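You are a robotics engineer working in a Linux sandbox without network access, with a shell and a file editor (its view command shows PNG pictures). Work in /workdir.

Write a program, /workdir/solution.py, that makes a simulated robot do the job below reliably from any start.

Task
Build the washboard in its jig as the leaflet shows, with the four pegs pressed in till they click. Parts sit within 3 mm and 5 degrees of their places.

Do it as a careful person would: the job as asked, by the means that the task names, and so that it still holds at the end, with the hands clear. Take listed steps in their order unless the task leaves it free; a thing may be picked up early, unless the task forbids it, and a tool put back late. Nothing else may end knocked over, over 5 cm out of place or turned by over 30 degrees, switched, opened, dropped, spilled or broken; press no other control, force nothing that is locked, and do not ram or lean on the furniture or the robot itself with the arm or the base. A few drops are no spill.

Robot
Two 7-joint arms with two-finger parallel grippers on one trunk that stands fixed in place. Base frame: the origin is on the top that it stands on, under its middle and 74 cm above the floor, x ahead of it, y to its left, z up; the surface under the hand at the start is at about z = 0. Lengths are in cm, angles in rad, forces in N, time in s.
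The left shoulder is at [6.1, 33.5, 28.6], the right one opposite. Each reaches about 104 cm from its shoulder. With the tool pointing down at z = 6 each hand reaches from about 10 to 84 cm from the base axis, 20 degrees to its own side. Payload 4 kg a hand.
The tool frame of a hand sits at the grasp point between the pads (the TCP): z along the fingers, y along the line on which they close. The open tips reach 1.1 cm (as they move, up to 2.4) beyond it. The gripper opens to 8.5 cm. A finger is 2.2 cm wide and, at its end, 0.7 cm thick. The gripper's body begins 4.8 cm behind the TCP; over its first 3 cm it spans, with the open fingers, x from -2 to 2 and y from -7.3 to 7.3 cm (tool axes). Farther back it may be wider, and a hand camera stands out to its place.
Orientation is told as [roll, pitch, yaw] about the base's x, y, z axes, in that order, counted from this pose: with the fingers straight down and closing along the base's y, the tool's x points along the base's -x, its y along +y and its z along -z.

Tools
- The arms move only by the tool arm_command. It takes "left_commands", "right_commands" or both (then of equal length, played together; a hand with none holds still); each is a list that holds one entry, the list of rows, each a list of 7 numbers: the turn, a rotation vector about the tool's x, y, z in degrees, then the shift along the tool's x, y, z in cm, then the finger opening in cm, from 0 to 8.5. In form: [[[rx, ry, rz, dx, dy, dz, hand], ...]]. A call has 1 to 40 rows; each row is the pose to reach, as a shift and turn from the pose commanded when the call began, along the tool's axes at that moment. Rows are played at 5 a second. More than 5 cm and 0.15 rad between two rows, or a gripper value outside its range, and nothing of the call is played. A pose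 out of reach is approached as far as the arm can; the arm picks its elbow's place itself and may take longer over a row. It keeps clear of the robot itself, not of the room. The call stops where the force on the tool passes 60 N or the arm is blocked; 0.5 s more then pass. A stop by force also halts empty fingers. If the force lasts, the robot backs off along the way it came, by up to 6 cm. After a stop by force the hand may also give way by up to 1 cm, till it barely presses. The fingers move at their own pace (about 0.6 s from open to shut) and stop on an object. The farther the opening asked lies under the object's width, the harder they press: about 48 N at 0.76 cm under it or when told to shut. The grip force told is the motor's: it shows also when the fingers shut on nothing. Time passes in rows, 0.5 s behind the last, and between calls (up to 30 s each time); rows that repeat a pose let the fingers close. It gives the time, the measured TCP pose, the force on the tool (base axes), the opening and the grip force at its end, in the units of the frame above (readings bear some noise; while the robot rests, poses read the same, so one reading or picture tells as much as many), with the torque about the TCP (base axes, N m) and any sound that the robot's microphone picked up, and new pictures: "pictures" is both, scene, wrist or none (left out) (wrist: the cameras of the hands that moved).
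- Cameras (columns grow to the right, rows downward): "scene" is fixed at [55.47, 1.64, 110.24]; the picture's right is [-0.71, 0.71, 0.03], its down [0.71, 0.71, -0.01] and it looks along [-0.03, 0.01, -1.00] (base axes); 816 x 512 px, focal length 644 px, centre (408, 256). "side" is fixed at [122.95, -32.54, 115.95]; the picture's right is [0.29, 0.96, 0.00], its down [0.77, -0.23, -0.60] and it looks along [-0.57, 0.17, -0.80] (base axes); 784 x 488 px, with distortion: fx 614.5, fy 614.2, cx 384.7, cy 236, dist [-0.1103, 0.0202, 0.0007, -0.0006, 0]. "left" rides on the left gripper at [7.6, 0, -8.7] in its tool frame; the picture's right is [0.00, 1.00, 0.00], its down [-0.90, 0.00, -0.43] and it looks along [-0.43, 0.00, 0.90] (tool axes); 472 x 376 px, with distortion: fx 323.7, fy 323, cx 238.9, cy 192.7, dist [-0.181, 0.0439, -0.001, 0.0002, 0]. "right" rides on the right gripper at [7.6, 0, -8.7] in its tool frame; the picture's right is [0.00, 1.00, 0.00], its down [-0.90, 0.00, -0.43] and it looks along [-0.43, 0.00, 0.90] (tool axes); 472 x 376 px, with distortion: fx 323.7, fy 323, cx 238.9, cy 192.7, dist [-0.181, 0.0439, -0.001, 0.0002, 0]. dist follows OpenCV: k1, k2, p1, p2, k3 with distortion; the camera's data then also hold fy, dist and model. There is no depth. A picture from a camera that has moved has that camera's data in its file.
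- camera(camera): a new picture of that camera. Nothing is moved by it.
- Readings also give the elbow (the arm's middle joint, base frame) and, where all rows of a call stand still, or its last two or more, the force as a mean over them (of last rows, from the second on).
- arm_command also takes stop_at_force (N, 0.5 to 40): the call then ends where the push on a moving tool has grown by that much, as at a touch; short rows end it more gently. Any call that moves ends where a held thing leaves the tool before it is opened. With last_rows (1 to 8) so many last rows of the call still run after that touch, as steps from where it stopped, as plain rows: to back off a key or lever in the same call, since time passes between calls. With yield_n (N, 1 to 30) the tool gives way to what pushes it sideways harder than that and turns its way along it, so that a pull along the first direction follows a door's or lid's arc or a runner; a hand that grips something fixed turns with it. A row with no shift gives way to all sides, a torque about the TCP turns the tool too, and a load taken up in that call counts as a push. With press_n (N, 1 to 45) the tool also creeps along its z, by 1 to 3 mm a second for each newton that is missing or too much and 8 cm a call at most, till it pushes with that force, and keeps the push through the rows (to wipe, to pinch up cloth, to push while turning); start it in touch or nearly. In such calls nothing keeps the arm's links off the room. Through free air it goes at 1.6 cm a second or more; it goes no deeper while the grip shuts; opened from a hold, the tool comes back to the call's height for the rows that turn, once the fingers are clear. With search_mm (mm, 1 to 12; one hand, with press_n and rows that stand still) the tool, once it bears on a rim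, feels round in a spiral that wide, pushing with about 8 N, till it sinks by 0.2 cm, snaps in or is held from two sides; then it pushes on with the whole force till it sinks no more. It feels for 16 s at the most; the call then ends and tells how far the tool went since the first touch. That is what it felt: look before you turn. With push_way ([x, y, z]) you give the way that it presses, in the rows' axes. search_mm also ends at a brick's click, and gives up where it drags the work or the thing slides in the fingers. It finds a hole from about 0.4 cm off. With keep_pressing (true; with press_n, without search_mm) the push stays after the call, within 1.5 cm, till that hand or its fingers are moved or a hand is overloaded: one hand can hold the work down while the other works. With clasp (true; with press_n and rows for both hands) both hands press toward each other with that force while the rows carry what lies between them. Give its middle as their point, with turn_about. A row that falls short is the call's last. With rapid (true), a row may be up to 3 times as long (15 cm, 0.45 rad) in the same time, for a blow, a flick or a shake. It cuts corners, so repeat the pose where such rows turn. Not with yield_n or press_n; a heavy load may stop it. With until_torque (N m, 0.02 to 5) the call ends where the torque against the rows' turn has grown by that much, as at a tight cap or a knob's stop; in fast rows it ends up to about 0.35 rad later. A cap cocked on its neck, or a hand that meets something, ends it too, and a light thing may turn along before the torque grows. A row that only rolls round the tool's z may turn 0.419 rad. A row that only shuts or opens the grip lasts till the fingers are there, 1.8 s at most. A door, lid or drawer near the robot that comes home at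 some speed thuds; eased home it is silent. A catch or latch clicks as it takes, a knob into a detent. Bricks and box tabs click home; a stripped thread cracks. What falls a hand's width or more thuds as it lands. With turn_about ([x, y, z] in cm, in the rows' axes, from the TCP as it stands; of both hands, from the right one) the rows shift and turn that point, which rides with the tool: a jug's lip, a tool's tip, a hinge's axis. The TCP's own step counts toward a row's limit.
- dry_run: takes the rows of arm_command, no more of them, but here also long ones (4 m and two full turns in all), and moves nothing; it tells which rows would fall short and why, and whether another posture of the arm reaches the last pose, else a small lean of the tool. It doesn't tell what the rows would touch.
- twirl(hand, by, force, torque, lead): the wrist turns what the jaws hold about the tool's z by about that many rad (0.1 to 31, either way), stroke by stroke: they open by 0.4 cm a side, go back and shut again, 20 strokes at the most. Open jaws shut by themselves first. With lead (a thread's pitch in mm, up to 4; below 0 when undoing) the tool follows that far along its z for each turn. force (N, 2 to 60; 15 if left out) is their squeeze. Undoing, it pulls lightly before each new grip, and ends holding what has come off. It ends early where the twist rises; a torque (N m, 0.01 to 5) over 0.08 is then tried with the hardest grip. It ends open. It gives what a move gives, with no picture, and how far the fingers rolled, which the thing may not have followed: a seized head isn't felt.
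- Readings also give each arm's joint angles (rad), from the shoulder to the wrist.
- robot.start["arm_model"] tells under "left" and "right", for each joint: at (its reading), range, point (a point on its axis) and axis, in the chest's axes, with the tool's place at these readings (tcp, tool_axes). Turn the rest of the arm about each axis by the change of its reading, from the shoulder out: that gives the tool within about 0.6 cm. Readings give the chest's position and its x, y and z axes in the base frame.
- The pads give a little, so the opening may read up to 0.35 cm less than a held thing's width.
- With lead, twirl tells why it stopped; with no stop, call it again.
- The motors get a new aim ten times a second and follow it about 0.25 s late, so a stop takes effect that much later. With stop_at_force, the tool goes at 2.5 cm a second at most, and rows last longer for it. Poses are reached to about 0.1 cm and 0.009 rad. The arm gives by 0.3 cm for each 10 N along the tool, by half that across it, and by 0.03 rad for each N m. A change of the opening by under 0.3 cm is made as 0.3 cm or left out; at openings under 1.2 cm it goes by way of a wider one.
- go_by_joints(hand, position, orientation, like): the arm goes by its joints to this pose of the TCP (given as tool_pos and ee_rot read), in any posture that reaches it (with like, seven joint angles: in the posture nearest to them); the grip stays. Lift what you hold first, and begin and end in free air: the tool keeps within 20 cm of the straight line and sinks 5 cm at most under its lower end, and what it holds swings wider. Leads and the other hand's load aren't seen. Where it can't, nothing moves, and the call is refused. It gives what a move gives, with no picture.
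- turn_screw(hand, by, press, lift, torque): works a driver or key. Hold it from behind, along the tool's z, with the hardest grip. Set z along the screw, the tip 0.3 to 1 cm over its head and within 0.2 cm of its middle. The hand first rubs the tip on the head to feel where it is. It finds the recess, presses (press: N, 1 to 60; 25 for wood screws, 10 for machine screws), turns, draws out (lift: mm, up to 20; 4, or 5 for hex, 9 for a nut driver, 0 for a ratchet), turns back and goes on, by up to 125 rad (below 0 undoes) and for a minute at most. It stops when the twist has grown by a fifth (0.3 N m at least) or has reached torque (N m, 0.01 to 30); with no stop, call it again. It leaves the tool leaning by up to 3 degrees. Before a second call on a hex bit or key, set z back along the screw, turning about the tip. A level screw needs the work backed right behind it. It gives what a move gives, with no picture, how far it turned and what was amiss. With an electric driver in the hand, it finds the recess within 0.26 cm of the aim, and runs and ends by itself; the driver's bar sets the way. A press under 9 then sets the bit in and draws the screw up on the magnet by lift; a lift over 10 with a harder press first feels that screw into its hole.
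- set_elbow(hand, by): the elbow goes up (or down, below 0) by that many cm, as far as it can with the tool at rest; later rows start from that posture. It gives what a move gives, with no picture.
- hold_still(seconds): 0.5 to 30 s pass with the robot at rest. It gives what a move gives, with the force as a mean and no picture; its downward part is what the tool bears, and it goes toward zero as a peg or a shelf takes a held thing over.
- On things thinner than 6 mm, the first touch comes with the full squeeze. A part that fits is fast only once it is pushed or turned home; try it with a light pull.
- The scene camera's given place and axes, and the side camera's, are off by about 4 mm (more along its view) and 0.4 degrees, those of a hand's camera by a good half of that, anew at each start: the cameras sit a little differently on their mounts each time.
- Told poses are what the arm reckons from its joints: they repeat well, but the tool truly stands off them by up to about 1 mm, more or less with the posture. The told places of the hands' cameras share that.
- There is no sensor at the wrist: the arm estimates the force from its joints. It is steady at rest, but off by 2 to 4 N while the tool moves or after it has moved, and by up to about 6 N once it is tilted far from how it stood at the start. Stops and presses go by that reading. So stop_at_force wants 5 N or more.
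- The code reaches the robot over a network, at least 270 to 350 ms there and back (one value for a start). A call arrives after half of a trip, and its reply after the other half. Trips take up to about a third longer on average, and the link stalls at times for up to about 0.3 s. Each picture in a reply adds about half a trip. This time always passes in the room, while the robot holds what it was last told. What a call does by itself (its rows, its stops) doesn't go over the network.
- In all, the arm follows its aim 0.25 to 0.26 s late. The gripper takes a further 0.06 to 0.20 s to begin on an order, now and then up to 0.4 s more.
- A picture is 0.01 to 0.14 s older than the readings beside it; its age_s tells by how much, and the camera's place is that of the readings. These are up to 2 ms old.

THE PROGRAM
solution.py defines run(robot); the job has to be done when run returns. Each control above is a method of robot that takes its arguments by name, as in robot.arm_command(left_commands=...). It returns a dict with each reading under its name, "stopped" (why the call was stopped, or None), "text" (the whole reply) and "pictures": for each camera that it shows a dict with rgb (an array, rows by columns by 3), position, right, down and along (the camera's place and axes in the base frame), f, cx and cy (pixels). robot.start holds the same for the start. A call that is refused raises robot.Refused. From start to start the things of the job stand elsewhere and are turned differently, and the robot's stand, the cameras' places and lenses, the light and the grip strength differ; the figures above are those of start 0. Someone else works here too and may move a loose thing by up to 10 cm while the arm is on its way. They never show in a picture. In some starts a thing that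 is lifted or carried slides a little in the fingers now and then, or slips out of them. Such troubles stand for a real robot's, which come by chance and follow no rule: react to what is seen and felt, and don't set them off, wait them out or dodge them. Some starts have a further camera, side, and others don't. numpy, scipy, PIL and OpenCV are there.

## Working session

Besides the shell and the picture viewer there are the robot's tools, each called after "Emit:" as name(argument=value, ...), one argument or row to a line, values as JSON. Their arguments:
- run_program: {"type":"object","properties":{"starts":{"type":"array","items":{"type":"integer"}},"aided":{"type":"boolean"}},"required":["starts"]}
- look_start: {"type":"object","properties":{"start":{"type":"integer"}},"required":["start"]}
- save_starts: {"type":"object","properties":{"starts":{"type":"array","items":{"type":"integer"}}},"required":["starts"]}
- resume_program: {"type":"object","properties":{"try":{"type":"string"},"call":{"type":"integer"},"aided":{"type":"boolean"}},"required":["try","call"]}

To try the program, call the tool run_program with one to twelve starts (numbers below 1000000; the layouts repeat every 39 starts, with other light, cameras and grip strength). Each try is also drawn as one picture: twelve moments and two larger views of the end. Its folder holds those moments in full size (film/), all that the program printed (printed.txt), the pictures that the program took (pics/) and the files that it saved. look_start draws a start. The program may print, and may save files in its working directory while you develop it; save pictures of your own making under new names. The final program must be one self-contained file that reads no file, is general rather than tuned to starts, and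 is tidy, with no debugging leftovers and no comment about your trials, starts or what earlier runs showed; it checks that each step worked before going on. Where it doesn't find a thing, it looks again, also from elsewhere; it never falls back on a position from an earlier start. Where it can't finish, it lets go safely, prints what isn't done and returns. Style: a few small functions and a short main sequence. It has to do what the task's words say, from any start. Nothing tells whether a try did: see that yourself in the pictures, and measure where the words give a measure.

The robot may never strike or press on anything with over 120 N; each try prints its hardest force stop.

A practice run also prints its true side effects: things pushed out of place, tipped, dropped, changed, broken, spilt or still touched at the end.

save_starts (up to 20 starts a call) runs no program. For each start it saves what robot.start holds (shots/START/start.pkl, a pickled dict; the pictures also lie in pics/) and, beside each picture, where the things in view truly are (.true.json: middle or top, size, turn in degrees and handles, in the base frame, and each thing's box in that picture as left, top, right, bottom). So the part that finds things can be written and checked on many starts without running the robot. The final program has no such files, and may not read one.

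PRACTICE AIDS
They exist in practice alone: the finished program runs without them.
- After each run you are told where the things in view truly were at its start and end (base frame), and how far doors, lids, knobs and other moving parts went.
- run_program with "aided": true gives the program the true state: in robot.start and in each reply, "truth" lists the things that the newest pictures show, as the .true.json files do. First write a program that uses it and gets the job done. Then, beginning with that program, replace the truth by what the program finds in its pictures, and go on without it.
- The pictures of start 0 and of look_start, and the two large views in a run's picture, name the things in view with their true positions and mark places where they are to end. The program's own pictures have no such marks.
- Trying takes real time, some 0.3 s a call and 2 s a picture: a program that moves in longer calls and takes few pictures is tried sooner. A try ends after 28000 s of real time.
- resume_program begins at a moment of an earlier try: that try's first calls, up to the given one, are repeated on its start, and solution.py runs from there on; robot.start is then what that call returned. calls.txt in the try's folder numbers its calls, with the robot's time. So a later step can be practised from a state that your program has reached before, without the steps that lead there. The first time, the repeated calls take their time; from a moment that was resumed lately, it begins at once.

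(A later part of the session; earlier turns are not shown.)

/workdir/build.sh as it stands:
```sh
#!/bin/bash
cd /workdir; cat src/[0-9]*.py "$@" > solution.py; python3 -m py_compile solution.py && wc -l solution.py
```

```bash
cd /workdir; cat dev/log.py; cat resume.sh dev/_resume.py lg.sh; cat smoke.py
```

```text
# ======== DEV HOOKS
import pickle as _pk, os as _os
_print=print;_LOG=open('log.txt','w')
def print(*a,**k):
    _print(*a,file=_LOG,flush=True)
    if not str(a[0]).startswith((' ','==','##')): _print(*a)
np.set_printoptions(precision=2,suppress=True,linewidth=200)
_N=[0]; _B=[None]
def _s(T):
    u=untwist(T); return '[%.2f %.2f %.2f | %.1f %.1f %.1f]'%(*u[:3],*np.degrees(u[3:]))
def _t(T):
    l,y=lean_and_yaw(T); return '[%.2f %.2f %.2f | lean %.1f %.1f yaw %.1f]'%(*T[:3,3],*np.degrees(l[:2]),np.degrees(y))
_play=Arm.play
def _logplay(self,poses,**o):
    try: ok=_play(self,poses,**o)
    except Stuck as e: ok=e
    r=self.reply;h=self.hand
    ex=[l for l in r['text'].split('\n') if not l.startswith(('left_','right_','time','chest','left joints allow','right joints allow','stops so'))]
    e=untwist(inv(poses[-1])@self.pose)
    print('  t%.0f %s n%d %s err[%.2f %.2f %.2f|%.1f %.1f %.1f] F%s T%s gap %.2f/%.0f q3=%.1f q7=%.1f'%(r['time'],h[0],len(poses),_t(self.pose),*e[:3],*np.degrees(e[3:]),r[h+'_contact_force'],r[h+'_ft_torque'],self.gap,r[h+'_grasp_force'],r[h+'_joint angles'][2],r[h+'_joint angles'][6]),o or '',' | '.join(ex)[:400])
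    if isinstance(ok,Stuck): raise ok
    return ok
Arm.play=_logplay
_look=Arm.look
def _loglook(self,*a,**k):
    v=_look(self,*a,**k);_N[0]+=1;v.n=_N[0];v.saved=1
    _pk.dump(dict(pic=v.pic,mount=inv(v.told)@v.pose,tool=v.tool,fingers=v.fingers,hand=self.hand),open('view%03d.pkl'%v.n,'wb'))
    return v
Arm.look=_loglook
_vinit=View.__init__
def _loginit(self,picture,*a,**k):
    _vinit(self,picture,*a,**k);self.pic=picture
View.__init__=_loginit
_F=[0]
_FITS=[];_QUIET=[0];_INH=[0]
_ml=Bench.measure_load
def _logml(self,*a,**k):
    _INH[0]=1
    try: return _ml(self,*a,**k)
    finally: _INH[0]=0
Bench.measure_load=_logml

class _Counted:
    def __init__(s,robot,n=0): s._r=robot;s.n=n;s.start=robot.start;s.Refused=robot.Refused
    def __getattr__(s,k):
        f=getattr(s._r,k)
        def g(*a,**kw):
            s.n+=1;return f(*a,**kw)
        return g
def checkpoint(bench):
    r=bench.robot
    def strip(o): return {k:v for k,v in vars(o).items() if k not in('robot','arms','shape')}
    things=[(t.kind,strip(t)) for t in bench.things]
    st=dict(things=things,arms=[{**strip(a),'reply':{k:v for k,v in a.reply.items() if k not in('pictures','truth')},'load':bench.things.index(a.load) if a.load else None} for a in bench.arms],n=r.n,bench={k:v for k,v in strip(bench).items() if k not in ('things','views')})
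    _pk.dump(st,open('ck%03d.pkl'%r.n,'wb'));print('== checkpoint',r.n,[t.kind for t in bench.things if t.built][-1:])
def restore(robot,st):
    b=Bench.__new__(Bench);b.robot=_Counted(robot,st['n']);b.things=[];b.arms=[];b.views=[];vars(b).update(st.get('bench',{}))
    for k,d in st['things']:
        t=Thing(k,d['pose']);vars(t).update(d);b.things.append(t)
    for d in st['arms']:
        a=Arm.__new__(Arm);vars(a).update(d);a.robot=b.robot;a.load=None if d['load'] is None else b.things[d['load']];b.arms.append(a)
    return b

_Bi=Bench.__init__
def _binit(self,robot): _Bi(self,_Counted(robot))
Bench.__init__=_binit
_put_in=put_in
def put_in(bench,seat,*a,**k):
    checkpoint(bench);print('#### put_in',seat.kind);return _put_in(bench,seat,*a,**k)
def _quiet(name):
    f=globals()[name]
    def g(*a,**k):
        _QUIET[0]+=1
        try: return f(*a,**k)
        finally: _QUIET[0]-=1
    globals()[name]=g
_quiet('find');_quiet('refit');_quiet('best_fit')
def _note(views,thing,pose,sup,boxes,pivot,spread,tag=''):
    if _QUIET[0]: return
    pv=thing.pose if pivot is None else pivot;_F[0]+=1
    print('    fit#%d %s%s %s views %s sup %.2f -> %s delta %s'%(_F[0],thing.kind,' INHAND' if _INH[0] else '',tag,[getattr(v,'n',0) for v in views],sup,_s(pose),_s(inv(pv)@pose@inv(thing.pose)@pv)))
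    _FITS.append(dict(views=[getattr(v,'n',0) for v in views],kind=thing.kind,prior=thing.pose,pose=pose,sup=sup,spread=spread,boxes=list(boxes),pivot=pivot))
    _pk.dump(_FITS,open('fits.pkl','wb'))
_refit=refit;_best=best_fit
def refit(views,thing,spread,boxes,pivot=None,starts=()):
    r=_refit(views,thing,spread,boxes,pivot,starts);_note(views,thing,*r,boxes,pivot,spread);return r
def best_fit(views,kind,pose,boxes):
    r=_best(views,kind,pose,boxes);_note(views,Thing(kind,pose),*r,boxes,None,None,'BEST');return r
_survey=Bench.survey
def _logsurvey(self,*a,**k):
    r=_survey(self,*a,**k)
    for t in self.things: print('  STOCK',t.kind,t.built,_s(t.pose))
    for a in self.arms: print('  mount',untwist(a.mount)*[1,1,1,1e3,1e3,1e3])
    return r
Bench.survey=_logsurvey

_quiet('peg_at');_peg_at=peg_at
def peg_at(views,head,boxes):
    r=_peg_at(views,head,boxes);_note(views,Thing('peg',frame(head)),*r,boxes,None,None,'AT %s axis %s'%(head,r[0][:3,2]));return r
_find_pegs=find_pegs
def find_pegs(bench):
    checkpoint(bench);print('#### find_pegs');_find_pegs(bench);checkpoint(bench)
_put_peg=put_peg
def put_peg(bench,*a,**k):
    checkpoint(bench);print('#### put_peg');return _put_peg(bench,*a,**k)
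_settle=Arm.settle
def _logsettle(self,pose,tips):
    _settle(self,pose,tips);print('    settled miss',(apply(self.pose,tips)-apply(pose,tips))[[0,-1]].ravel(),'feet',apply(self.pose,tips)[[0,-1]].ravel())
Arm.settle=_logsettle
_lower=lower
def lower(bench,arm,seat,height,*a):
    r=_lower(bench,arm,seat,height,*a);print('    LOWER',seat.kind,'to %.2f'%height,r,'heights',(apply(arm.pose@arm.hold,seat.feet)-apply(seat.where(),seat.feet))[:,2]);return r
_pick=pick
def pick(bench,part,arm,grasp):
    print('    PICK',part.kind,arm.hand,'slant %.0f'%np.degrees(np.arccos(np.clip(-grasp[2,2],-1,1))),_s(part.pose),_t(part.pose@grasp));return _pick(bench,part,arm,grasp)
import traceback as _tb
_run=run
def run(robot):
    try: _run(robot)
    except Exception as e:
        print('  '+_tb.format_exc());print('CRASH',repr(e)[:150])
#!/bin/bash
# ./resume.sh "RUN_startS:CALL ..." [extra dev files]: builds solution.py that restores the checkpoint whose time matches, and calls RESUME(bench)
cd /workdir; L="$1"; shift
python3 - $L <<'PY'
import sys,base64,zlib
bs=[base64.b64encode(zlib.compress(open('/workdir/runs/%s/ck%03d.pkl'%(a.split(':')[0],int(a.split(':')[1])),'rb').read())).decode() for a in sys.argv[1:]]
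open('/workdir/dev/_resume.py','w').write(f'''
def RESUME(bench): finish(bench)
def run(robot):
    import base64,zlib
    sts=[_pk.loads(zlib.decompress(base64.b64decode(b))) for b in {bs!r}]
    def off(st): return sum(norm(np.subtract(robot.start[a['hand']+'_tool_pos'],a['reply'][a['hand']+'_tool_pos'])) for a in st['arms'] if a['hand']+'_tool_pos' in robot.start)+0.001*abs(robot.start.get('time',0)-max(a['reply']['time'] for a in st['arms']))
    bench=restore(robot,min(sts,key=off))
    try: RESUME(bench)
    except Stuck as e: print('STUCK',e)
    except Exception as e:
        print('  '+_tb.format_exc());print('CRASH',repr(e)[:150])
''')
PY
./build.sh dev/log.py dev/_resume.py "$@"

def RESUME(bench): finish(bench)
def run(robot):
    import base64,zlib
    sts=[_pk.loads(zlib.decompress(base64.b64decode(b))) for b in ['eJzNmntczNn/x6OkUrG01lfKiFxrNPemcD6kPpRQ60uiMtWnptRMZiZJWNmVYqyscVls7uuyu627hDmDQrm1yiW1LrlsSSaiNpf6ns/nM9OF6lvfn+/38fv8MZf353XOeZ/X+5yP55ksNVp/wt6AuharhiqNFeIISbhcFYA+G0YR4SoyaDQ3QhKqEhsqjWKkckKl7C2JjY6JZwaFSGUEMzo2ShEhkslE8SqleZCMCJFK5ApZbIhCtU6l7EIpVcquklBask7lZbBc5dYpWLVC5asa6tXJy8jLKEklNlN2CVXExxBko85hzqqUZPq+obLTKNXkyZM969FFvXgZKFTBKW5L+1eONPfemAnXe8caHMzXQgPd9e79/Jy9aR6YLg5sdTr9/UV+4Y4bfq9v+N78qgTDB5r0F9Q7YS3fb9SpUBpKY7k0VhZCqMSmYnNyYmLL5tPqjRI12LLVr2LREfiz/E+fur+0MHx+5wO7jb+BoOxr39qkqdgAOVYsLNUCjnV2sGDxEXj0dIXbq0AOcLu4r3S0Y1dNT3P3mO9XT4Lvkoxy6m8vgQFnflCfr9eCjdzhYT53akG7Eu0SHBsRpVAlxyaplIaREVRdxV3Eg8TGbaU+Zat1TadumdDxikHtNze1MKu04I+cm0fH2FTYbjJY44EVdD3xBsVBTxvDN6RO+5266FdLG+iZOugtxqyDac4jL66p7AdKvpq7aq/lE3VR6pH39Sh14qY6OqF8eCs1aJ662LqtDD2Z+TN8B56G8yq+WRdwTQsHXcuPLS7NGkP0Tizz+ckD23jdJhXFQZ9ss+mk7lDKZouZChuY/nT2uJeqOmgff1ZoPtMGDO8uSOYdfaze1WkrlaGhWcLpUD6nXeaK7VJIW83EhCiUESwVyUJ17nLadndwyvEg1rcZ8B7nvdXsu40rONHF2po7HMd0caDX6e/zRRUHVKwRmtZySk+y9hn9xA77v7u7+sGFuaOsMsHUjQMPbbmuhW9D5gb4jdgFNv7w8EJCyUSsW9Klf4pQ/X+OXhX70iITKG7xk9O8ZDDj7ftJ0oOjMGbcg50Wu8aDc2llcQrvXUCrfHLY4a0WpO67vGeSrU37MrSjFm3XKEIUFkUodNaOa9vah/0XXokbcQmkH33L2hGlhXzm2Gy/kiL1RYs1wlnHeFhpfBkZByuO7KN0wrwXBQ5Flerre9bZuFtbYqlFG7Gkey/H7DJJHT/Z+6o6lFteTy6LE/iJt2+Efu1bFm1au/CD6nrMqYtgZVDO0+p5Wli4PyTx2qFbat9CqzuJ13gYbp9JxkHpjeOUbvQhM0ZemFZdtvDUfXOhJbZ4LsYxTKgcw/AMqpk6NVt9XPWCyjDh5oXncwJndGThGslEEVE6X33a9jU65VLk5sEnYJ+H9ubSe1r4XjVu4Ki4A2OOFo3LGuGPYwOHpZmgOCjqtlVM6n7wDNxrZm0L/WwqV5rasDSP48RXgYEt4O4yizO1e6w+uCWW2m6pK/q6Ztd9jiVbfzZGbvFMDpf5F467Ua+F+/a8rhdMkcHlBRardm7wxoapSnc/RCPWbEuV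j7wvhwmmcjzPMgTOMs96F2w9TmN3Z1Afl4fB4Mcja//oPEsGe2wOCnqC9Oe/yoz/4lI7M6SWrNinXZZmvSj22sw7A/O+Wzl+aa4WzgjPT4ibkad+GfRqPq72wGJ+uYyhOFh4ItKD1Nn36jxhGac/XBT6gmVS2kvTjzXU/tuHtmBr9amxyya9UneZx6IsHeZl5V/8WSy9u+3il+bdE6HR2F8125Cl9yvfLZgfIoeVf/3ou84Rx7Y63n51DI2Ylnv3O1fzRJh/x6NXdYkvDPKMTrhnO07j/KUrFj/aFzwIxrrPipbDGflp/f5C+jNjHu/YeeW/YOmOJbsLV9tmwqlGbs8A+mfr/o83vppYf0+d/9MIhY0hjtVdy3qK4mB8eJ98Urf1qryf3xhbuD0hvub6o4Ea0zv1x6Y/sgF70+pMR1m8Vk9bF0FZWp8xZXPpZ7F0GluSnZ0TBy/WzfPJRZb+sqPqoIPtPGj9x4QwH5EnJuU9CC5AIy7JrKwNPxMHD022G1k1IhyGcycsmsMYp7lc9I8JBrVhQCCNsJwych70NSz1IlfpqKLrK/pd/C9YGrl+wLN3/U7BJ/m7rz7/QwuXG81yuVhforbLHDrzuDlapd0H56I4qNqwrYTUlRX+YvO1ny0c/+Gwa8+HDEz2yLF49HMbsE3g7yzwrlY7rBRRlmaur3aPqP8clo5Zl+bDzo2GdcwMzUtk6aCKrKfRGjf41GXKb0bVbphwXHW6Fo3o77XkHXYpGnZf9mFFhdVMeMJ3o+1XaJWeNTMLPNRtJpCkDMnsrXWDZSuChn1AemZN6dScDlmqNJdFBAcToYwYkYTQP1hXtu1vyPo1sznvTsKrSRa7jtxsZIGRA3nC6TM8MF0chOp0+vsrp88ukS9+18rjvhLcuTWXn/JZWCAxcHqkWUgmmHLeF59doIVJPgN2b8uZBtO1d1inr7pj21VnawMKtEARVlVmgnTP8//6pXveABC92DHSUDUay1SL84/Jb6hzjp5wNCmdBh+ZlnvWIX/Db2+buZvdERYQG9KWGrZtad73uWPLak7CUSOig9TI0qH7j/OHBB0ZU1xpf/HNzx6YWSBvNoqDysTjgNQ5u5f/6Ar7wRfWFvK339bDKcmDiwfs6AemjK8ujih/rN77XTa1ZO9OWVlT+6b+MzDAg4D7iv38DHh3GtjnjQDw7p8vvt8auwa+mKh1zc71xgYeOzB9bJEWHCjEN53kZEA8fOWrlJ+jYXl16ekrSjPNpP0OC63SRODVjW4/LeqcCjsbnbrxtk4LPNmzNu152NqiaMlSQmkkkkVTxz7qwCcWoQOf0iiKCFOgQ5yMiImKp06CXeUKaUwMEaqarDRSEAsUKr9phgYGiohowoXB53CZfDOySZBCKo0KQmdFF8YsLpvpxHVgcHhModCBwXViOvEDaBFBBMmkCiRxREEntgODfENSRxaTJ2DpROg0qRCFKILCpOiYhbROTGekcGIKSTlPJ4omRBJGo0LApSTOVJdctk5EpSWbF0voRuRSAzpTr3oJOvoSsqBwUQyaDZPHpqPhMpE8Rp+AE5NFRyOlERIFQyQJjyLkdI9svoDsjMVmU8OzWXwHBovJ5bCoITjkF56QTc+P5aw3ISpYGofas1DayCUu0xnJBU5MjjDATBYRLm7uJYsp5KEOdGZyhEwhWy9r7iaHSoFyVecmrfrYTkdqWDQclRZHL2tmqCPtKJqRkFI1DNnUUTQYPW0nPmUCr0HUzFOusy78kalsXfhTV1kCqkQsFt09izaSy+XR60VITdCZzp8r5DfY0egrj2yJnCXTFzQuCAY1lpwhioqSxjFEDEWsTMIQBUtjFQyFmGCQtg+RMxYypGGk80wBi924NEPEhFzBQEWJUERIJfT06dmj6rGdkUivES2gJjKLRQqcdC8BDroWrI8D+mhAANp95LZS4di3BVfQdVVp0WxrkVsVx9y72Gb4lC/HsbF15Ht/HBvfNd1q4cMJhLJbk01GieGcYO8bL/e/x0GM7gOstct7MmdsCqHs+elmo9qAsh/JazMOn1+hssDBA/rpQSi7f7T36AZ/kcPj6Th8Njpm122z0Ti4i76iGKG0bL4P6aR2k2qrBBwc1X3QP570AzQuIORFX6pzK2WPj3emCgcn6VSVX3yyP+mR/ui9YkRnc08cQNdQ/36/muDw8p5HX9dcK8RBNemCYBIO0kgXbTNwULug4EPVcQ8c/j0xM5AHFhPKJvuV9t4+jLqQ9+GU5Tjms+nNuTWzh6GZNt+6tH58LW2lpqFWbqR8aDVBAkPjHqazFa9TnI5c8rZJ1RqK1auFvUw3eqpLCeRzqAuHr+myEcoeH+9suoW+XOAGygSlg8Mquimy/6NdTtdXpSsTTNdbdV7foMfHOx4V7B+kxue5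8otPtj2qWI6uYj0/3fx0dhcuHRX69QjGwelfTViDy+JxSBZjUcVaHNTY0iaCZZKNq6fcd0X+kLXsvQKHNdqfDjtaTkdboMmzQFczM2pVohrY6zaOz2ZqPoSS2bGHAt1fz0JqUTXZSZbNnw2UTL+kcfidzj1s1FrSGF+0rBqfE6SW8rhSJ29o17AnmvX2ia757U90BBGrNBRFRLf5a+Uwt3pekKkLrLTJGkbSTreB9osdnT0hPzBzonlnd2xRuctgEot3Hh5TftvWBZwcetz8e74/kIvXViyqH4v5VDy4/EjgD8rOGA65xfaE16s67XmPcHzq6o2SnobjsfYwibKrNIaQoGVE7nj6htI4RBRNyERt5n749MFk6UIMDLi+/vcehc+h64Y3QvXhIjg1kVuYEWKLeW1QHCLnVLLzp69zLZ2BKiCn1wpTF7B0juXSZJODEJu7+Jx5/+FwQeg3V8h2SetKLqN+QOhK1fkjgQM07cq9S7Q0VqJoM8+cwXcWv0F5BEt6hRQ/D4CBksiCBUwCZiWbJe7regZIPHLe7jUJBGpVxgZSp05Wz7tTFwqubH9i+kv2BWh8pPe57YMIsG+Ohn3OhIDRD236vkK6P2uMep+TX2rXz6oI7qQiiuPE0qjQNtOtCbgw6zEqYWeGX/qAo0KwLYGYVVWjgEv3G0u7uO0DX/inP5/rJwShmaP3kER/b/Do29uX+QCDpa9fvtyVAONHDvoQ/LcC1HW99shtoQ8Idlf4PkL9bT6Qq/hi3VftWxImcrE0NiqUkLWQquFyKtE+Ex4utErH/4FVD5295twxDPPNsF1evnYURq+pKEISrhDLVeKuSmN5iChKJFOtQ+3cTLyezhXfN3XHVEmov8jOnQwMyGiv93+LrsSAj6JVr09e4VeNoaMrEBvLI8Il1M5tkOjShs0bNkzmfx8lYsnz0gHE8eTjUCX+tWWSn9pA8s5sQSskz6FJ3rkDJM9pheRZTBalYLVK8oiDhI0SrnMrIM+h+bDDIO/UOsjzmoM8rwWQ5+hAXvAfgjybnD2byUP9ILebgKveyyZWUuPzBbw2KJ720onq06k1jNcdC5y5lKwJozcDeTY1T/qVxW6Z43nsljme1TLHk9UT0qcxPpUCh0tbSteOKyC/cSjCZjM5Tp9QPBtpKb94TNSQL0CcrZN0iOLR1AWkBXx0jBD+jyk+pbgNijdEoByzG5HkB5qZO0jxiEAQpbZB8S/1FK//8O8o/iWVx7wmDe7RuNcKxTdw8+mhFAL/xxSvb9cqxefRzNyU4pfTKNcSxSNUFMsOIop335Gr+bbn56B4mhdxjZHufIO5tk7xoKFYCv0x560eyFun+JP6aun5TtNgZisUr58wfEaftXBNp7YpPlena/yg1te3JYrXF6xFij/5byge3Pe6sBchOQ6K3NYnGg/6E4c3ScfenEclo+ozAAfnKHwW4OA1Ona577iMazrLDjKytvzcEsXzxPQi0wj1xZuqodYroRzZwacCnWE5fWLANX2kuqPD/2+MFxe1xWvJBg+iD03MBPncUubBAi20CZRe12RMgxMU089d2zIes+k23HQTiu/0tlnpNDET9ki1nTG7XAF//7LMxkFgpDk74Oad+x4KoI4IZs3kBoDL/jv/LkG8JrnG7zuh2hVridIaL93PiiUN6C5+1Fayt6rOXVPWegMTu1W95hc9h/L6c9ln9hXBoakePhtFtphrxRJrktldHHamPDk1CVy5a/2b81U2MFAWjprisBdOs775tUNSfyC7ZdZXjdolFzFeo34AY8DOie4z2sfs4mdtZcgNXVxXgTK4tvamf8nmGDD49/n1xnaT4ItN9cZPPxwEB7Y9e++yIQau+vJUdD7SrZfnsTQVCnAjq2ah0/ZcuMjKev3O65PAnzPn2Hd/poD5F0sLEf6C71+FFViYXGjff4J4OVn8qq0k5/cp1pJ/7rxVFMcyrw8Cffv5593fEQ+WnkjaenULhJX84Xs8rOYAt6xls2rR4Pt/m7feKW8mMDAImT3/wFrY5YMmdXtaPBxm5/sq1dAfDJo4+Z8FqL/kIe58+/EG7at5betobnZ7V8xos74Y9R6JaZqieaQBotYGdD1hscpoWLePaTz7Rc6Qvz+hcQbusnpcI41HWqB4CyjeEWTuCLZ3XEvEEspOEpU37KTsEkxIQsSqxdTf30PmtnGs4VedLZl0cwKWll+UvtZ6nGZyvPHx4st2lHfyWOa/AGZro3U=']]
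    def off(st): return sum(norm(np.subtract(robot.start[a['hand']+'_tool_pos'],a['reply'][a['hand']+'_tool_pos'])) for a in st['arms'] if a['hand']+'_tool_pos' in robot.start)+0.001*abs(robot.start.get('time',0)-max(a['reply']['time'] for a in st['arms']))
    bench=restore(robot,min(sts,key=off))
    try: RESUME(bench)
    except Stuck as e: print('STUCK',e)
    except Exception as e:
        print('  '+_tb.format_exc());print('CRASH',repr(e)[:150])
#!/bin/bash
# lg.sh RUN_startS 'sedrange' [width]
sed -n "$2" /workdir/runs/$1/log.txt | sed 's/err\[[^]]*\]//; s/q3=.*q7=[-0-9.]*//; s/stopped in row \([0-9]*\) ([a-z]* hand): the force on the tool changed.*/TOUCH \1/; s/views \[[^]]*\]//; s/  */ /g' | cut -c1-${3:-170}
"""kinematic mock: planning and control flow on saved layouts, with perfect sight. usage: smoke.py [log] starts.."""
import sys,os,glob,pickle,time,traceback,io,contextlib
os.environ['OMP_NUM_THREADS']='1'
import numpy as np
from multiprocessing import Pool
from tr import truth
LOG='log' in sys.argv
src=''.join(open(f).read() for f in sorted(glob.glob('/workdir/src/[0-9]*.py')))
NAMES={'washboard jig':'jig','washboard leg':'leg','washboard rail':'rail','washboard leaflet':'leaflet','rail board':'rail tray','leg board':'leg tray'}
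def job(s):
    G={};exec(compile(src,'src','exec'),G);g=type('G',(),{k:staticmethod(v) if callable(v) and not isinstance(v,type) else v for k,v in G.items() if not k.startswith('__')})
    T=[]
    for t in truth(s):
        k=NAMES.get(t['name'],t['name']);c=list(t['centre'])
        if k in('jig','leaflet','rail tray','leg tray'): c[2]=0
        p=g.level(*c,np.radians(t['yaw']))
        if k=='peg' and t['tilt']>1:
            p=PEGS(s,t,g)
        if k=='leg' and t['tilt']>3: p=p@g.turn(x=np.radians(t['tilt']))
        T.append((k,p))
    class R:
        Refused=KeyError
        def __init__(r):
            r.start=pickle.load(open(f'/workdir/shots/{s}/start.pkl','rb'));r.t=0;r.n=0;r.arms={};r.state={k:v for k,v in r.start.items() if k not in('pictures',)}
            r.pose={h:g.frame(r.start[h+'_tool_pos'],g.Rotation.from_euler('xyz',r.start[h+'_ee_rot']).as_matrix())@g.DOWN for h in('left','right')}
            r.cam={h:np.linalg.inv(r.pose[h])@g.View(r.start['pictures'][h]).told for h in r.pose};r.width=3.2
        def reply(r,text=''):
            r.n+=1
            for h,p in r.pose.items():
                r.state[h+'_tool_pos']=p[:3,3].copy();r.state[h+'_ee_rot']=g.Rotation.from_matrix((p@g.DOWN)[:3,:3]).as_euler('xyz')
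            r.state.update(time=r.t,stopped=None,text=text);return dict(r.state)
        def arm_command(r,**k):
            for h in r.pose:
                if h+'_commands' in k:
                    rows=np.array(k[h+'_commands'][0]);assert 1<=len(rows)<=40
                    P=[r.pose[h]]+[r.pose[h]@g.twist(np.r_[x[3:6],np.radians(x[:3])]) for x in rows]
                    for a,b in zip(P,P[1:]):
                        d=g.untwist(np.linalg.inv(a)@b);assert np.linalg.norm(d[:3])<5 and np.linalg.norm(d[3:])<.15,d
                    r.pose[h]=P[-1];r.state[h+'_finger_gap']=rows[-1,6] if rows[-1,6]>0 else r.width;r.t+=len(rows)/5+.9
            return r.reply('click' if 'press_n' in k else '')
        def hold_still(r,seconds): r.t+=seconds;return r.reply()
        def go_by_joints(r,hand,position,orientation,like):
            r.pose[hand]=g.frame(position,g.Rotation.from_euler('xyz',orientation).as_matrix())@g.DOWN;return r.reply()
        def camera(r,camera):
            c=r.pose[camera]@r.cam[camera];p=dict(r.start['pictures'][camera]);p.update(rgb=p['rgb'][:8,:8],position=c[:3,3],right=c[:3,0],down=c[:3,1],along=c[:3,2]);r.t+=.6;r.n+=1
            return dict(pictures={camera:p})
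    r=R();used=set()
    def find(views,kind,middle,half,known):
        out=[]
        for i,(k,p) in enumerate(T):
            if k==kind and i not in used: used.add(i);out.append(G['Thing'](k,p))
        if not out and kind in('leaflet',): out=[G['Thing'](kind,g.level(22,-20,0,2.36))]
        return out
    G['find']=find;G['fit']=lambda views,thing,*a,**k:(thing.pose,.9);G['calibrate']=lambda *a:None
    _pick=G['pick']
    def pick(bench,part,arm,grasp,*a,**k):
        r.width=G['WIDTHS'][part.kind];notes.append(arm.hand[0]+part.kind[:2]+(('%.0f'%np.degrees(np.arccos(np.clip(-grasp[2,2],-1,1)))) if part.kind=='peg' else ''));return _pick(bench,part,arm,grasp,*a,**k)
    G['pick']=pick;notes=[]
    if os.path.exists('/workdir/dev/mockhooks.py'): exec(open('/workdir/dev/mockhooks.py').read(),dict(G=G,g=g,T=T,r=r,np=np,notes=notes))
    if LOG:
        os.chdir('/tmp');exec(open('/workdir/dev/log.py').read(),G)
    out=io.StringIO();t0=time.time()
    with contextlib.redirect_stdout(out):
        try: G['run'](r)
        except Exception: print(traceback.format_exc()[-900:])
    return '%d: t%.0f n%d cpu%.0f %s | %s'%(s,r.t,r.n,time.time()-t0,' '.join(notes),out.getvalue().strip().replace('\n',' ; ')[:1200])
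def PEGS(s,t,g):
    f='/workdir/pegtruth.pkl'
    if os.path.exists(f):
        for p in pickle.load(open(f,'rb')).get(s,[]):
            if np.linalg.norm(p[:3,3]-t['centre'])<.5: return p
    return g.level(*t['centre'],np.radians(t['yaw']))@g.turn(x=np.radians(t['tilt']))
if __name__=='__main__':
    S=[int(a) for a in sys.argv[1:] if a.isdigit()] or range(39)
    with Pool(2) as P:
        for o in P.imap(job,S): print(o,flush=True)
```

```bash
cd /workdir; ./build.sh dev/log.py dev/probe4.py
```

```text
1520 solution.py
```

Emit:
run_program(
  starts=[0,5,11,13,17,22],
  aided=true,
)

```text
start 0: the program ran to its end; ended at 483 s after 183 calls; force stops 0; side effects: none; picture: runs/025_start0/film.png
truly, at the start (base frame, cm): washboard jig middle [41.7, -5.0, 1.0], turned 135.0 degrees; washboard leg middle [53.8, 9.5, 1.8], turned 131.0 degrees; washboard leg middle [48.8, 5.2, 1.8], turned 131.0 degrees; washboard rail middle [74.5, -19.2, 9.4], turned 135.0 degrees; washboard rail middle [69.9, -23.7, 9.4], turned 135.0 degrees; washboard rail middle [65.4, -28.2, 9.4], turned 135.0 degrees; washboard rail middle [60.9, -32.7, 9.4], turned 135.0 degrees; head board middle [23.5, 22.6, 7.3], turned 141.0 degrees; ribbed panel middle [18.3, 16.2, 7.3], turned 141.0 degrees; peg middle [69.9, -18.6, 1.8], turned -152.0 degrees; peg middle [65.1, -18.9, 2.2], turned 135.0 degrees; peg middle [69.3, -31.4, 1.0], turned 0.0 degrees; peg middle [56.1, -27.9, 2.2], turned 135.0 degrees; leg board middle [51.3, 7.3, 0.4], turned 131.0 degrees; washboard leaflet middle [27.7, -22.8, 13.3], turned 131.0 degrees; rail board middle [65.4, -23.7, 1.5], turned 135.0 degrees
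truly, at the end (base frame, cm): washboard jig middle [41.7, -5.0, 1.0], turned 135.0 degrees; washboard leg middle [53.7, 9.3, 1.8], turned 131.0 degrees; washboard leg middle [48.8, 5.2, 1.8], turned 131.0 degrees; washboard rail middle [74.5, -19.1, 9.4], turned 135.0 degrees; washboard rail middle [71.6, -26.5, 3.7], turned -45.0 degrees; washboard rail middle [58.1, -19.7, 3.3], turned -46.0 degrees; washboard rail middle [53.9, -23.6, 2.3], turned -107.0 degrees; head board middle [41.3, 6.8, 0.8], turned 42.0 degrees; ribbed panel middle [22.7, 10.6, 2.9], turned 40.0 degrees; peg middle [70.1, -19.0, 1.8], turned -65.0 degrees; peg middle [65.1, -18.9, 2.2], turned 135.0 degrees; peg middle [69.3, -31.4, 1.0], turned 0.0 degrees; peg middle [56.1, -27.9, 2.2], turned -175.0 degrees; washboard leaflet middle [27.7, -22.8, 13.3], turned 131.0 degrees
DROP head board [27.95 16.63 28.47 | 1.5 1.6 139.7]
DROP ribbed panel [27.52 8.00 28.41 | -0.1 -0.4 -120.9]
DROP rail [63.90 -26.64 16.42 | 0.3 0.1 135.4]
DROP rail [59.70 -30.64 16.46 | 0.4 0.0 135.5]
DROP rail [67.94 -22.40 16.34 | 0.4 0.4 135.5]
DROP leg [53.84 9.60 13.10 | 0.4 0.5 131.0]

start 5: the program ran to its end; ended at 427 s after 162 calls; force stops 0; side effects: none; picture: runs/025_start5/film.png
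truly, at the start (base frame, cm): washboard jig middle [41.7, -5.0, 1.0], turned 135.0 degrees; washboard leg middle [57.7, 7.3, 1.8], turned 132.0 degrees; washboard leg middle [52.8, 2.9, 1.8], turned 132.0 degrees; washboard rail middle [74.5, -19.2, 9.4], turned 135.0 degrees; washboard rail middle [69.9, -23.7, 9.4], turned 135.0 degrees; washboard rail middle [65.4, -28.2, 9.4], turned 135.0 degrees; washboard rail middle [60.9, -32.7, 9.4], turned 135.0 degrees; head board middle [23.5, 22.1, 7.3], turned 135.0 degrees; ribbed panel middle [17.7, 16.3, 7.3], turned 135.0 degrees; peg middle [69.6, -14.4, 2.2], turned 135.0 degrees; peg middle [62.6, -14.7, 1.2], turned 165.0 degrees; peg middle [53.1, -30.7, 1.0], turned -67.0 degrees; peg middle [56.1, -27.9, 2.2], turned 135.0 degrees; leg board middle [55.3, 5.1, 0.4], turned 132.0 degrees; pen pot middle [44.5, -72.8, 4.9], turned 155.0 degrees; rail board middle [65.4, -23.7, 1.5], turned 135.0 degrees
truly, at the end (base frame, cm): washboard jig middle [41.7, -5.0, 1.0], turned 135.0 degrees; washboard leg middle [50.9, 2.7, 3.8], turned 163.0 degrees; washboard leg middle [52.8, 3.0, 1.8], turned 132.0 degrees; washboard rail middle [74.5, -19.2, 9.4], turned 135.0 degrees; washboard rail middle [50.8, -3.4, 1.2], turned 48.0 degrees; washboard rail middle [62.8, -25.7, 3.9], turned 135.0 degrees; washboard rail middle [59.7, -27.2, 2.0], turned -46.0 degrees; head board middle [38.6, -8.7, 1.2], turned 144.0 degrees; ribbed panel middle [16.3, 18.0, 7.3], turned 135.0 degrees; peg middle [69.6, -14.4, 2.2], turned 135.0 degrees; peg middle [62.6, -14.7, 1.2], turned 165.0 degrees; peg middle [53.1, -30.7, 1.0], turned -67.0 degrees; peg middle [56.1, -27.9, 2.2], turned 135.0 degrees; washboard leaflet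 middle [22.0, -18.6, 13.3], turned 150.0 degrees
DROP head board [42.51 -3.47 28.35 | 0.8 0.7 134.9]
ERR ribbed panel Stuck('the ribbed panel slipped out of the hand')
DROP rail [57.20 -20.53 16.33 | -0.2 -0.3 135.0]
DROP rail [53.48 -20.82 16.38 | -0.3 0.0 135.5]
DROP rail [55.82 -14.86 16.40 | -0.1 -0.4 134.8]
DROP leg [50.55 1.90 22.92 | -1.0 -2.1 133.1]

start 11: the program ran to its end; ended at 394 s after 145 calls; force stops 0; side effects: none; picture: runs/025_start11/film.png
truly, at the start (base frame, cm): washboard jig middle [45.1, -4.6, 1.0], turned -101.0 degrees; washboard leg middle [65.8, -3.3, 1.8], turned 85.0 degrees; washboard leg middle [59.2, -2.8, 1.8], turned 85.0 degrees; washboard rail middle [59.1, -36.2, 9.4], turned 90.0 degrees; washboard rail middle [52.7, -36.2, 9.4], turned 90.0 degrees; washboard rail middle [46.3, -36.2, 9.4], turned 90.0 degrees; washboard rail middle [39.9, -36.2, 9.4], turned 90.0 degrees; head board middle [52.3, 29.0, 7.3], turned 96.0 degrees; ribbed panel middle [44.1, 28.1, 7.3], turned 96.0 degrees; peg middle [56.7, -29.6, 1.8], turned -178.0 degrees; peg middle [56.9, -44.0, 1.0], turned 40.0 degrees; peg middle [35.4, -29.3, 1.0], turned 35.0 degrees; peg middle [39.9, -29.4, 2.2], turned 90.0 degrees; rail board middle [49.5, -33.0, 1.5], turned 90.0 degrees; washboard leaflet middle [20.7, -2.6, 13.3], turned 98.0 degrees; leg board middle [62.5, -3.0, 0.4], turned 85.0 degrees
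truly, at the end (base frame, cm): washboard jig middle [45.1, -4.6, 1.0], turned -101.0 degrees; washboard leg middle [65.8, -3.3, 1.8], turned 85.0 degrees; washboard leg middle [61.7, -1.2, 1.8], turned 84.0 degrees; washboard rail middle [53.1, -26.1, 2.7], turned 125.0 degrees; washboard rail middle [48.4, -20.1, 1.7], turned 158.0 degrees; washboard rail middle [45.8, -9.1, 9.4], turned -139.0 degrees; washboard rail middle [39.9, -36.2, 9.4], turned 90.0 degrees; head board middle [53.2, 13.4, 1.1], turned -171.0 degrees; ribbed panel middle [44.0, 28.1, 7.3], turned 96.0 degrees; peg middle [50.3, -21.4, 1.3], turned -128.0 degrees; peg middle [56.9, -44.0, 1.0], turned 40.0 degrees; peg middle [35.4, -29.3, 1.0], turned 35.0 degrees; peg middle [39.9, -29.4, 2.2], turned 90.0 degrees; rail board middle [49.5, -33.0, 1.5], turned 90.0 degrees; panel board middle [48.2, 28.6, 1.6], turned 96.0 degrees
DROP head board [52.41 29.13 28.45 | -1.8 1.0 -83.9]
DROP ribbed panel [44.35 28.16 16.32 | -0.0 -0.1 -83.9]
DROP rail [50.10 -9.84 16.27 | -0.3 -0.2 -174.2]
DROP rail [56.93 -29.37 16.37 | -0.3 0.3 119.5]
DROP rail [45.88 -10.65 16.39 | -0.3 -0.2 -144.8]
ERR leg Stuck('the fingers met something beside the leg')
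ERR look the right arm was stopped on its way: stopped in row 10 (right hand): the arm was blocked (upper arm on something outside); the commanded pose is now the measured one

start 13: the program ran to its end; ended at 354 s after 132 calls; force stops 1, the hardest at 74 N; side effects: none; picture: runs/025_start13/film.png
truly, at the start (base frame, cm): washboard jig middle [46.0, -3.0, 1.0], turned 90.0 degrees; washboard leg middle [67.1, -1.9, 1.8], turned 90.0 degrees; washboard leg middle [59.3, 1.2, 1.8], turned -79.0 degrees; washboard rail middle [59.1, -36.2, 9.4], turned 90.0 degrees; washboard rail middle [52.7, -36.2, 9.4], turned 90.0 degrees; washboard rail middle [46.3, -36.2, 9.4], turned 90.0 degrees; washboard rail middle [39.9, -36.2, 9.4], turned 90.0 degrees; head board middle [52.2, 29.0, 7.3], turned 90.0 degrees; ribbed panel middle [44.0, 29.0, 7.3], turned 90.0 degrees; peg middle [58.8, -27.2, 1.8], turned 18.0 degrees; peg middle [53.5, -24.1, 1.2], turned 106.0 degrees; peg middle [45.9, -25.0, 1.0], turned -27.0 degrees; peg middle [39.9, -29.4, 2.2], turned 90.0 degrees; leg board middle [61.8, -3.5, 0.4], turned 93.0 degrees; rail board middle [49.5, -33.0, 1.5], turned 90.0 degrees; washboard leaflet middle [19.4, -3.4, 13.3], turned 85.0 degrees
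truly, at the end (base frame, cm): washboard jig middle [46.0, -3.0, 1.0], turned 90.0 degrees; washboard leg middle [67.1, -1.9, 1.8], turned 90.0 degrees; washboard leg middle [46.1, -2.9, 2.6], turned 90.0 degrees; washboard rail middle [56.2, -30.4, 9.2], turned 90.0 degrees; washboard rail middle [49.6, -30.3, 2.0], turned -3.0 degrees; washboard rail middle [46.2, -36.2, 9.4], turned 90.0 degrees; washboard rail middle [39.9, -36.2, 9.4], turned 90.0 degrees; head board middle [47.1, 0.5, 1.3], turned 8.0 degrees; ribbed panel middle [44.3, 29.6, 7.3], turned 90.0 degrees; peg middle [58.9, -27.3, 1.7], turned -65.0 degrees; peg middle [53.5, -24.1, 1.2], turned 106.0 degrees; peg middle [45.9, -25.0, 1.0], turned -27.0 degrees; peg middle [39.9, -29.4, 2.2], turned 90.0 degrees; rail board middle [49.5, -33.0, 1.5], turned 90.0 degrees; panel board middle [47.9, 29.0, 1.6], turned 90.0 degrees
DROP head board [48.63 9.46 28.42 | -23.3 0.7 -169.2]
DROP ribbed panel [44.03 28.99 25.93 | 0.1 0.1 89.8]
DROP rail [49.34 -27.17 16.35 | 0.1 0.3 90.0]
ERR rail Stuck('the rail slipped out of the hand')
ERR rail Stuck('the rail is not where it was')
DROP leg [46.04 -2.95 22.93 | -0.3 -0.0 89.6]
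ERR look the right arm was stopped on its way: stopped in row 10 (right hand): the force on the tool passed its limit at 74 N (the readings are from after the stop); the commanded pose is now the measured one

start 17: the program ran to its end; ended at 420 s after 160 calls; force stops 0; side effects: none; picture: runs/025_start17/film.png
truly, at the start (base frame, cm): washboard jig middle [46.0, -3.0, 1.0], turned 90.0 degrees; washboard leg middle [65.3, -4.2, 1.8], turned 87.0 degrees; washboard leg middle [58.7, -3.8, 1.8], turned 87.0 degrees; washboard rail middle [59.1, -36.2, 9.4], turned 90.0 degrees; washboard rail middle [52.7, -36.2, 9.4], turned 90.0 degrees; washboard rail middle [46.3, -36.2, 9.4], turned 90.0 degrees; washboard rail middle [39.9, -36.2, 9.4], turned 90.0 degrees; head board middle [52.2, 29.0, 7.3], turned 90.0 degrees; ribbed panel middle [44.0, 29.0, 7.3], turned 90.0 degrees; peg middle [61.0, -31.8, 1.8], turned 105.0 degrees; peg middle [54.1, -25.4, 1.2], turned 101.0 degrees; peg middle [44.7, -41.1, 1.0], turned 76.0 degrees; peg middle [39.9, -29.4, 2.2], turned 90.0 degrees; leg board middle [62.0, -4.0, 0.4], turned 87.0 degrees; washboard leaflet middle [22.0, 3.4, 13.3], turned 89.0 degrees; rail board middle [49.5, -33.0, 1.5], turned 90.0 degrees
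truly, at the end (base frame, cm): washboard jig middle [46.0, -3.0, 1.0], turned 90.0 degrees; washboard leg middle [65.3, -4.2, 1.8], turned 87.0 degrees; washboard leg middle [56.8, -3.8, 1.8], turned 88.0 degrees; washboard rail middle [60.8, -32.8, 2.0], turned 80.0 degrees; washboard rail middle [41.7, -32.6, 2.0], turned 95.0 degrees; washboard rail middle [45.8, -15.7, 2.8], turned -90.0 degrees; washboard rail middle [39.1, -36.2, 9.4], turned 91.0 degrees; head board middle [40.9, 4.4, 1.3], turned 80.0 degrees; ribbed panel middle [45.6, -1.2, 1.8], turned 86.0 degrees; peg middle [63.7, -27.1, 0.8], turned -160.0 degrees; peg middle [54.1, -25.4, 1.2], turned 101.0 degrees; peg middle [44.7, -41.1, 1.0], turned 76.0 degrees; peg middle [39.0, -29.4, 2.2], turned 101.0 degrees; rail board middle [48.6, -32.9, 1.5], turned 91.0 degrees; panel board middle [48.0, 29.0, 1.6], turned 90.0 degrees
DROP head board [49.16 7.19 28.37 | 0.7 0.4 90.4]
DROP ribbed panel [45.77 3.10 28.34 | -0.0 0.1 90.2]
DROP rail [51.83 -34.02 16.35 | -0.3 -0.1 90.2]
DROP rail [56.85 -31.98 16.42 | -0.4 -0.0 90.8]
DROP rail [46.10 -24.57 16.35 | -0.2 0.4 90.2]
DROP leg [58.62 -3.86 22.79 | -0.2 -0.5 87.3]
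ERR look the right arm was stopped on its way: stopped in row 21 (right hand): the arm was blocked (upper arm on something outside); the commanded pose is now the measured one

start 22: the program ran to its end; ended at 484 s after 182 calls; force stops 0; side effects: none; picture: runs/025_start22/film.png
truly, at the start (base frame, cm): washboard jig middle [46.0, -3.0, 1.0], turned 90.0 degrees; washboard leg middle [66.4, 4.9, 1.4], turned -91.0 degrees; washboard leg middle [60.7, -2.0, 1.8], turned -89.0 degrees; washboard rail middle [59.1, -36.2, 9.4], turned 90.0 degrees; washboard rail middle [52.7, -36.2, 9.4], turned 90.0 degrees; washboard rail middle [46.3, -36.2, 9.4], turned 90.0 degrees; washboard rail middle [39.9, -36.2, 9.4], turned 90.0 degrees; head board middle [52.2, 29.0, 7.3], turned 90.0 degrees; ribbed panel middle [44.0, 29.0, 7.3], turned 90.0 degrees; peg middle [59.1, -29.4, 2.2], turned 90.0 degrees; peg middle [55.6, -26.9, 1.8], turned -4.0 degrees; peg middle [50.7, -24.7, 0.9], turned 64.0 degrees; peg middle [39.9, -29.4, 2.2], turned 90.0 degrees; rail board middle [49.5, -33.0, 1.5], turned 90.0 degrees; washboard leaflet middle [21.5, -4.8, 13.3], turned 85.0 degrees; leg board middle [58.8, 0.3, 0.4], turned 91.0 degrees
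truly, at the end (base frame, cm): washboard jig middle [46.0, -3.0, 1.0], turned 90.0 degrees; washboard leg middle [68.8, 4.9, 1.0], turned -87.0 degrees; washboard leg middle [56.1, -1.4, 3.5], turned -93.0 degrees; washboard rail middle [53.8, -14.5, 2.0], turned -26.0 degrees; washboard rail middle [48.7, -25.0, 2.1], turned 2.0 degrees; washboard rail middle [46.1, -30.4, 3.7], turned 90.0 degrees; washboard rail middle [39.9, -36.2, 9.4], turned 90.0 degrees; head board middle [39.0, -13.7, 1.5], turned 94.0 degrees; ribbed panel middle [35.9, 11.9, 2.4], turned 176.0 degrees; peg middle [59.1, -29.4, 2.2], turned 90.0 degrees; peg middle [54.3, -33.2, 1.8], turned -69.0 degrees; peg middle [54.0, -24.8, 1.2], turned -128.0 degrees; peg middle [39.9, -29.4, 2.2], turned 90.0 degrees; rail board middle [49.6, -33.0, 1.5], turned 90.0 degrees; panel board middle [48.0, 29.0, 1.6], turned 90.0 degrees
DROP head board [46.30 -12.23 28.29 | -0.0 0.1 90.0]
DROP ribbed panel [44.69 19.94 28.32 | 0.3 0.4 -147.5]
DROP rail [51.86 -33.87 16.42 | 0.1 0.1 90.5]
DROP rail [53.57 -25.68 16.36 | -0.2 -0.1 90.2]
DROP rail [46.10 -22.18 16.32 | -0.2 0.0 90.0]
DROP leg [59.46 -2.14 22.81 | 2.3 -1.4 -103.4]
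```

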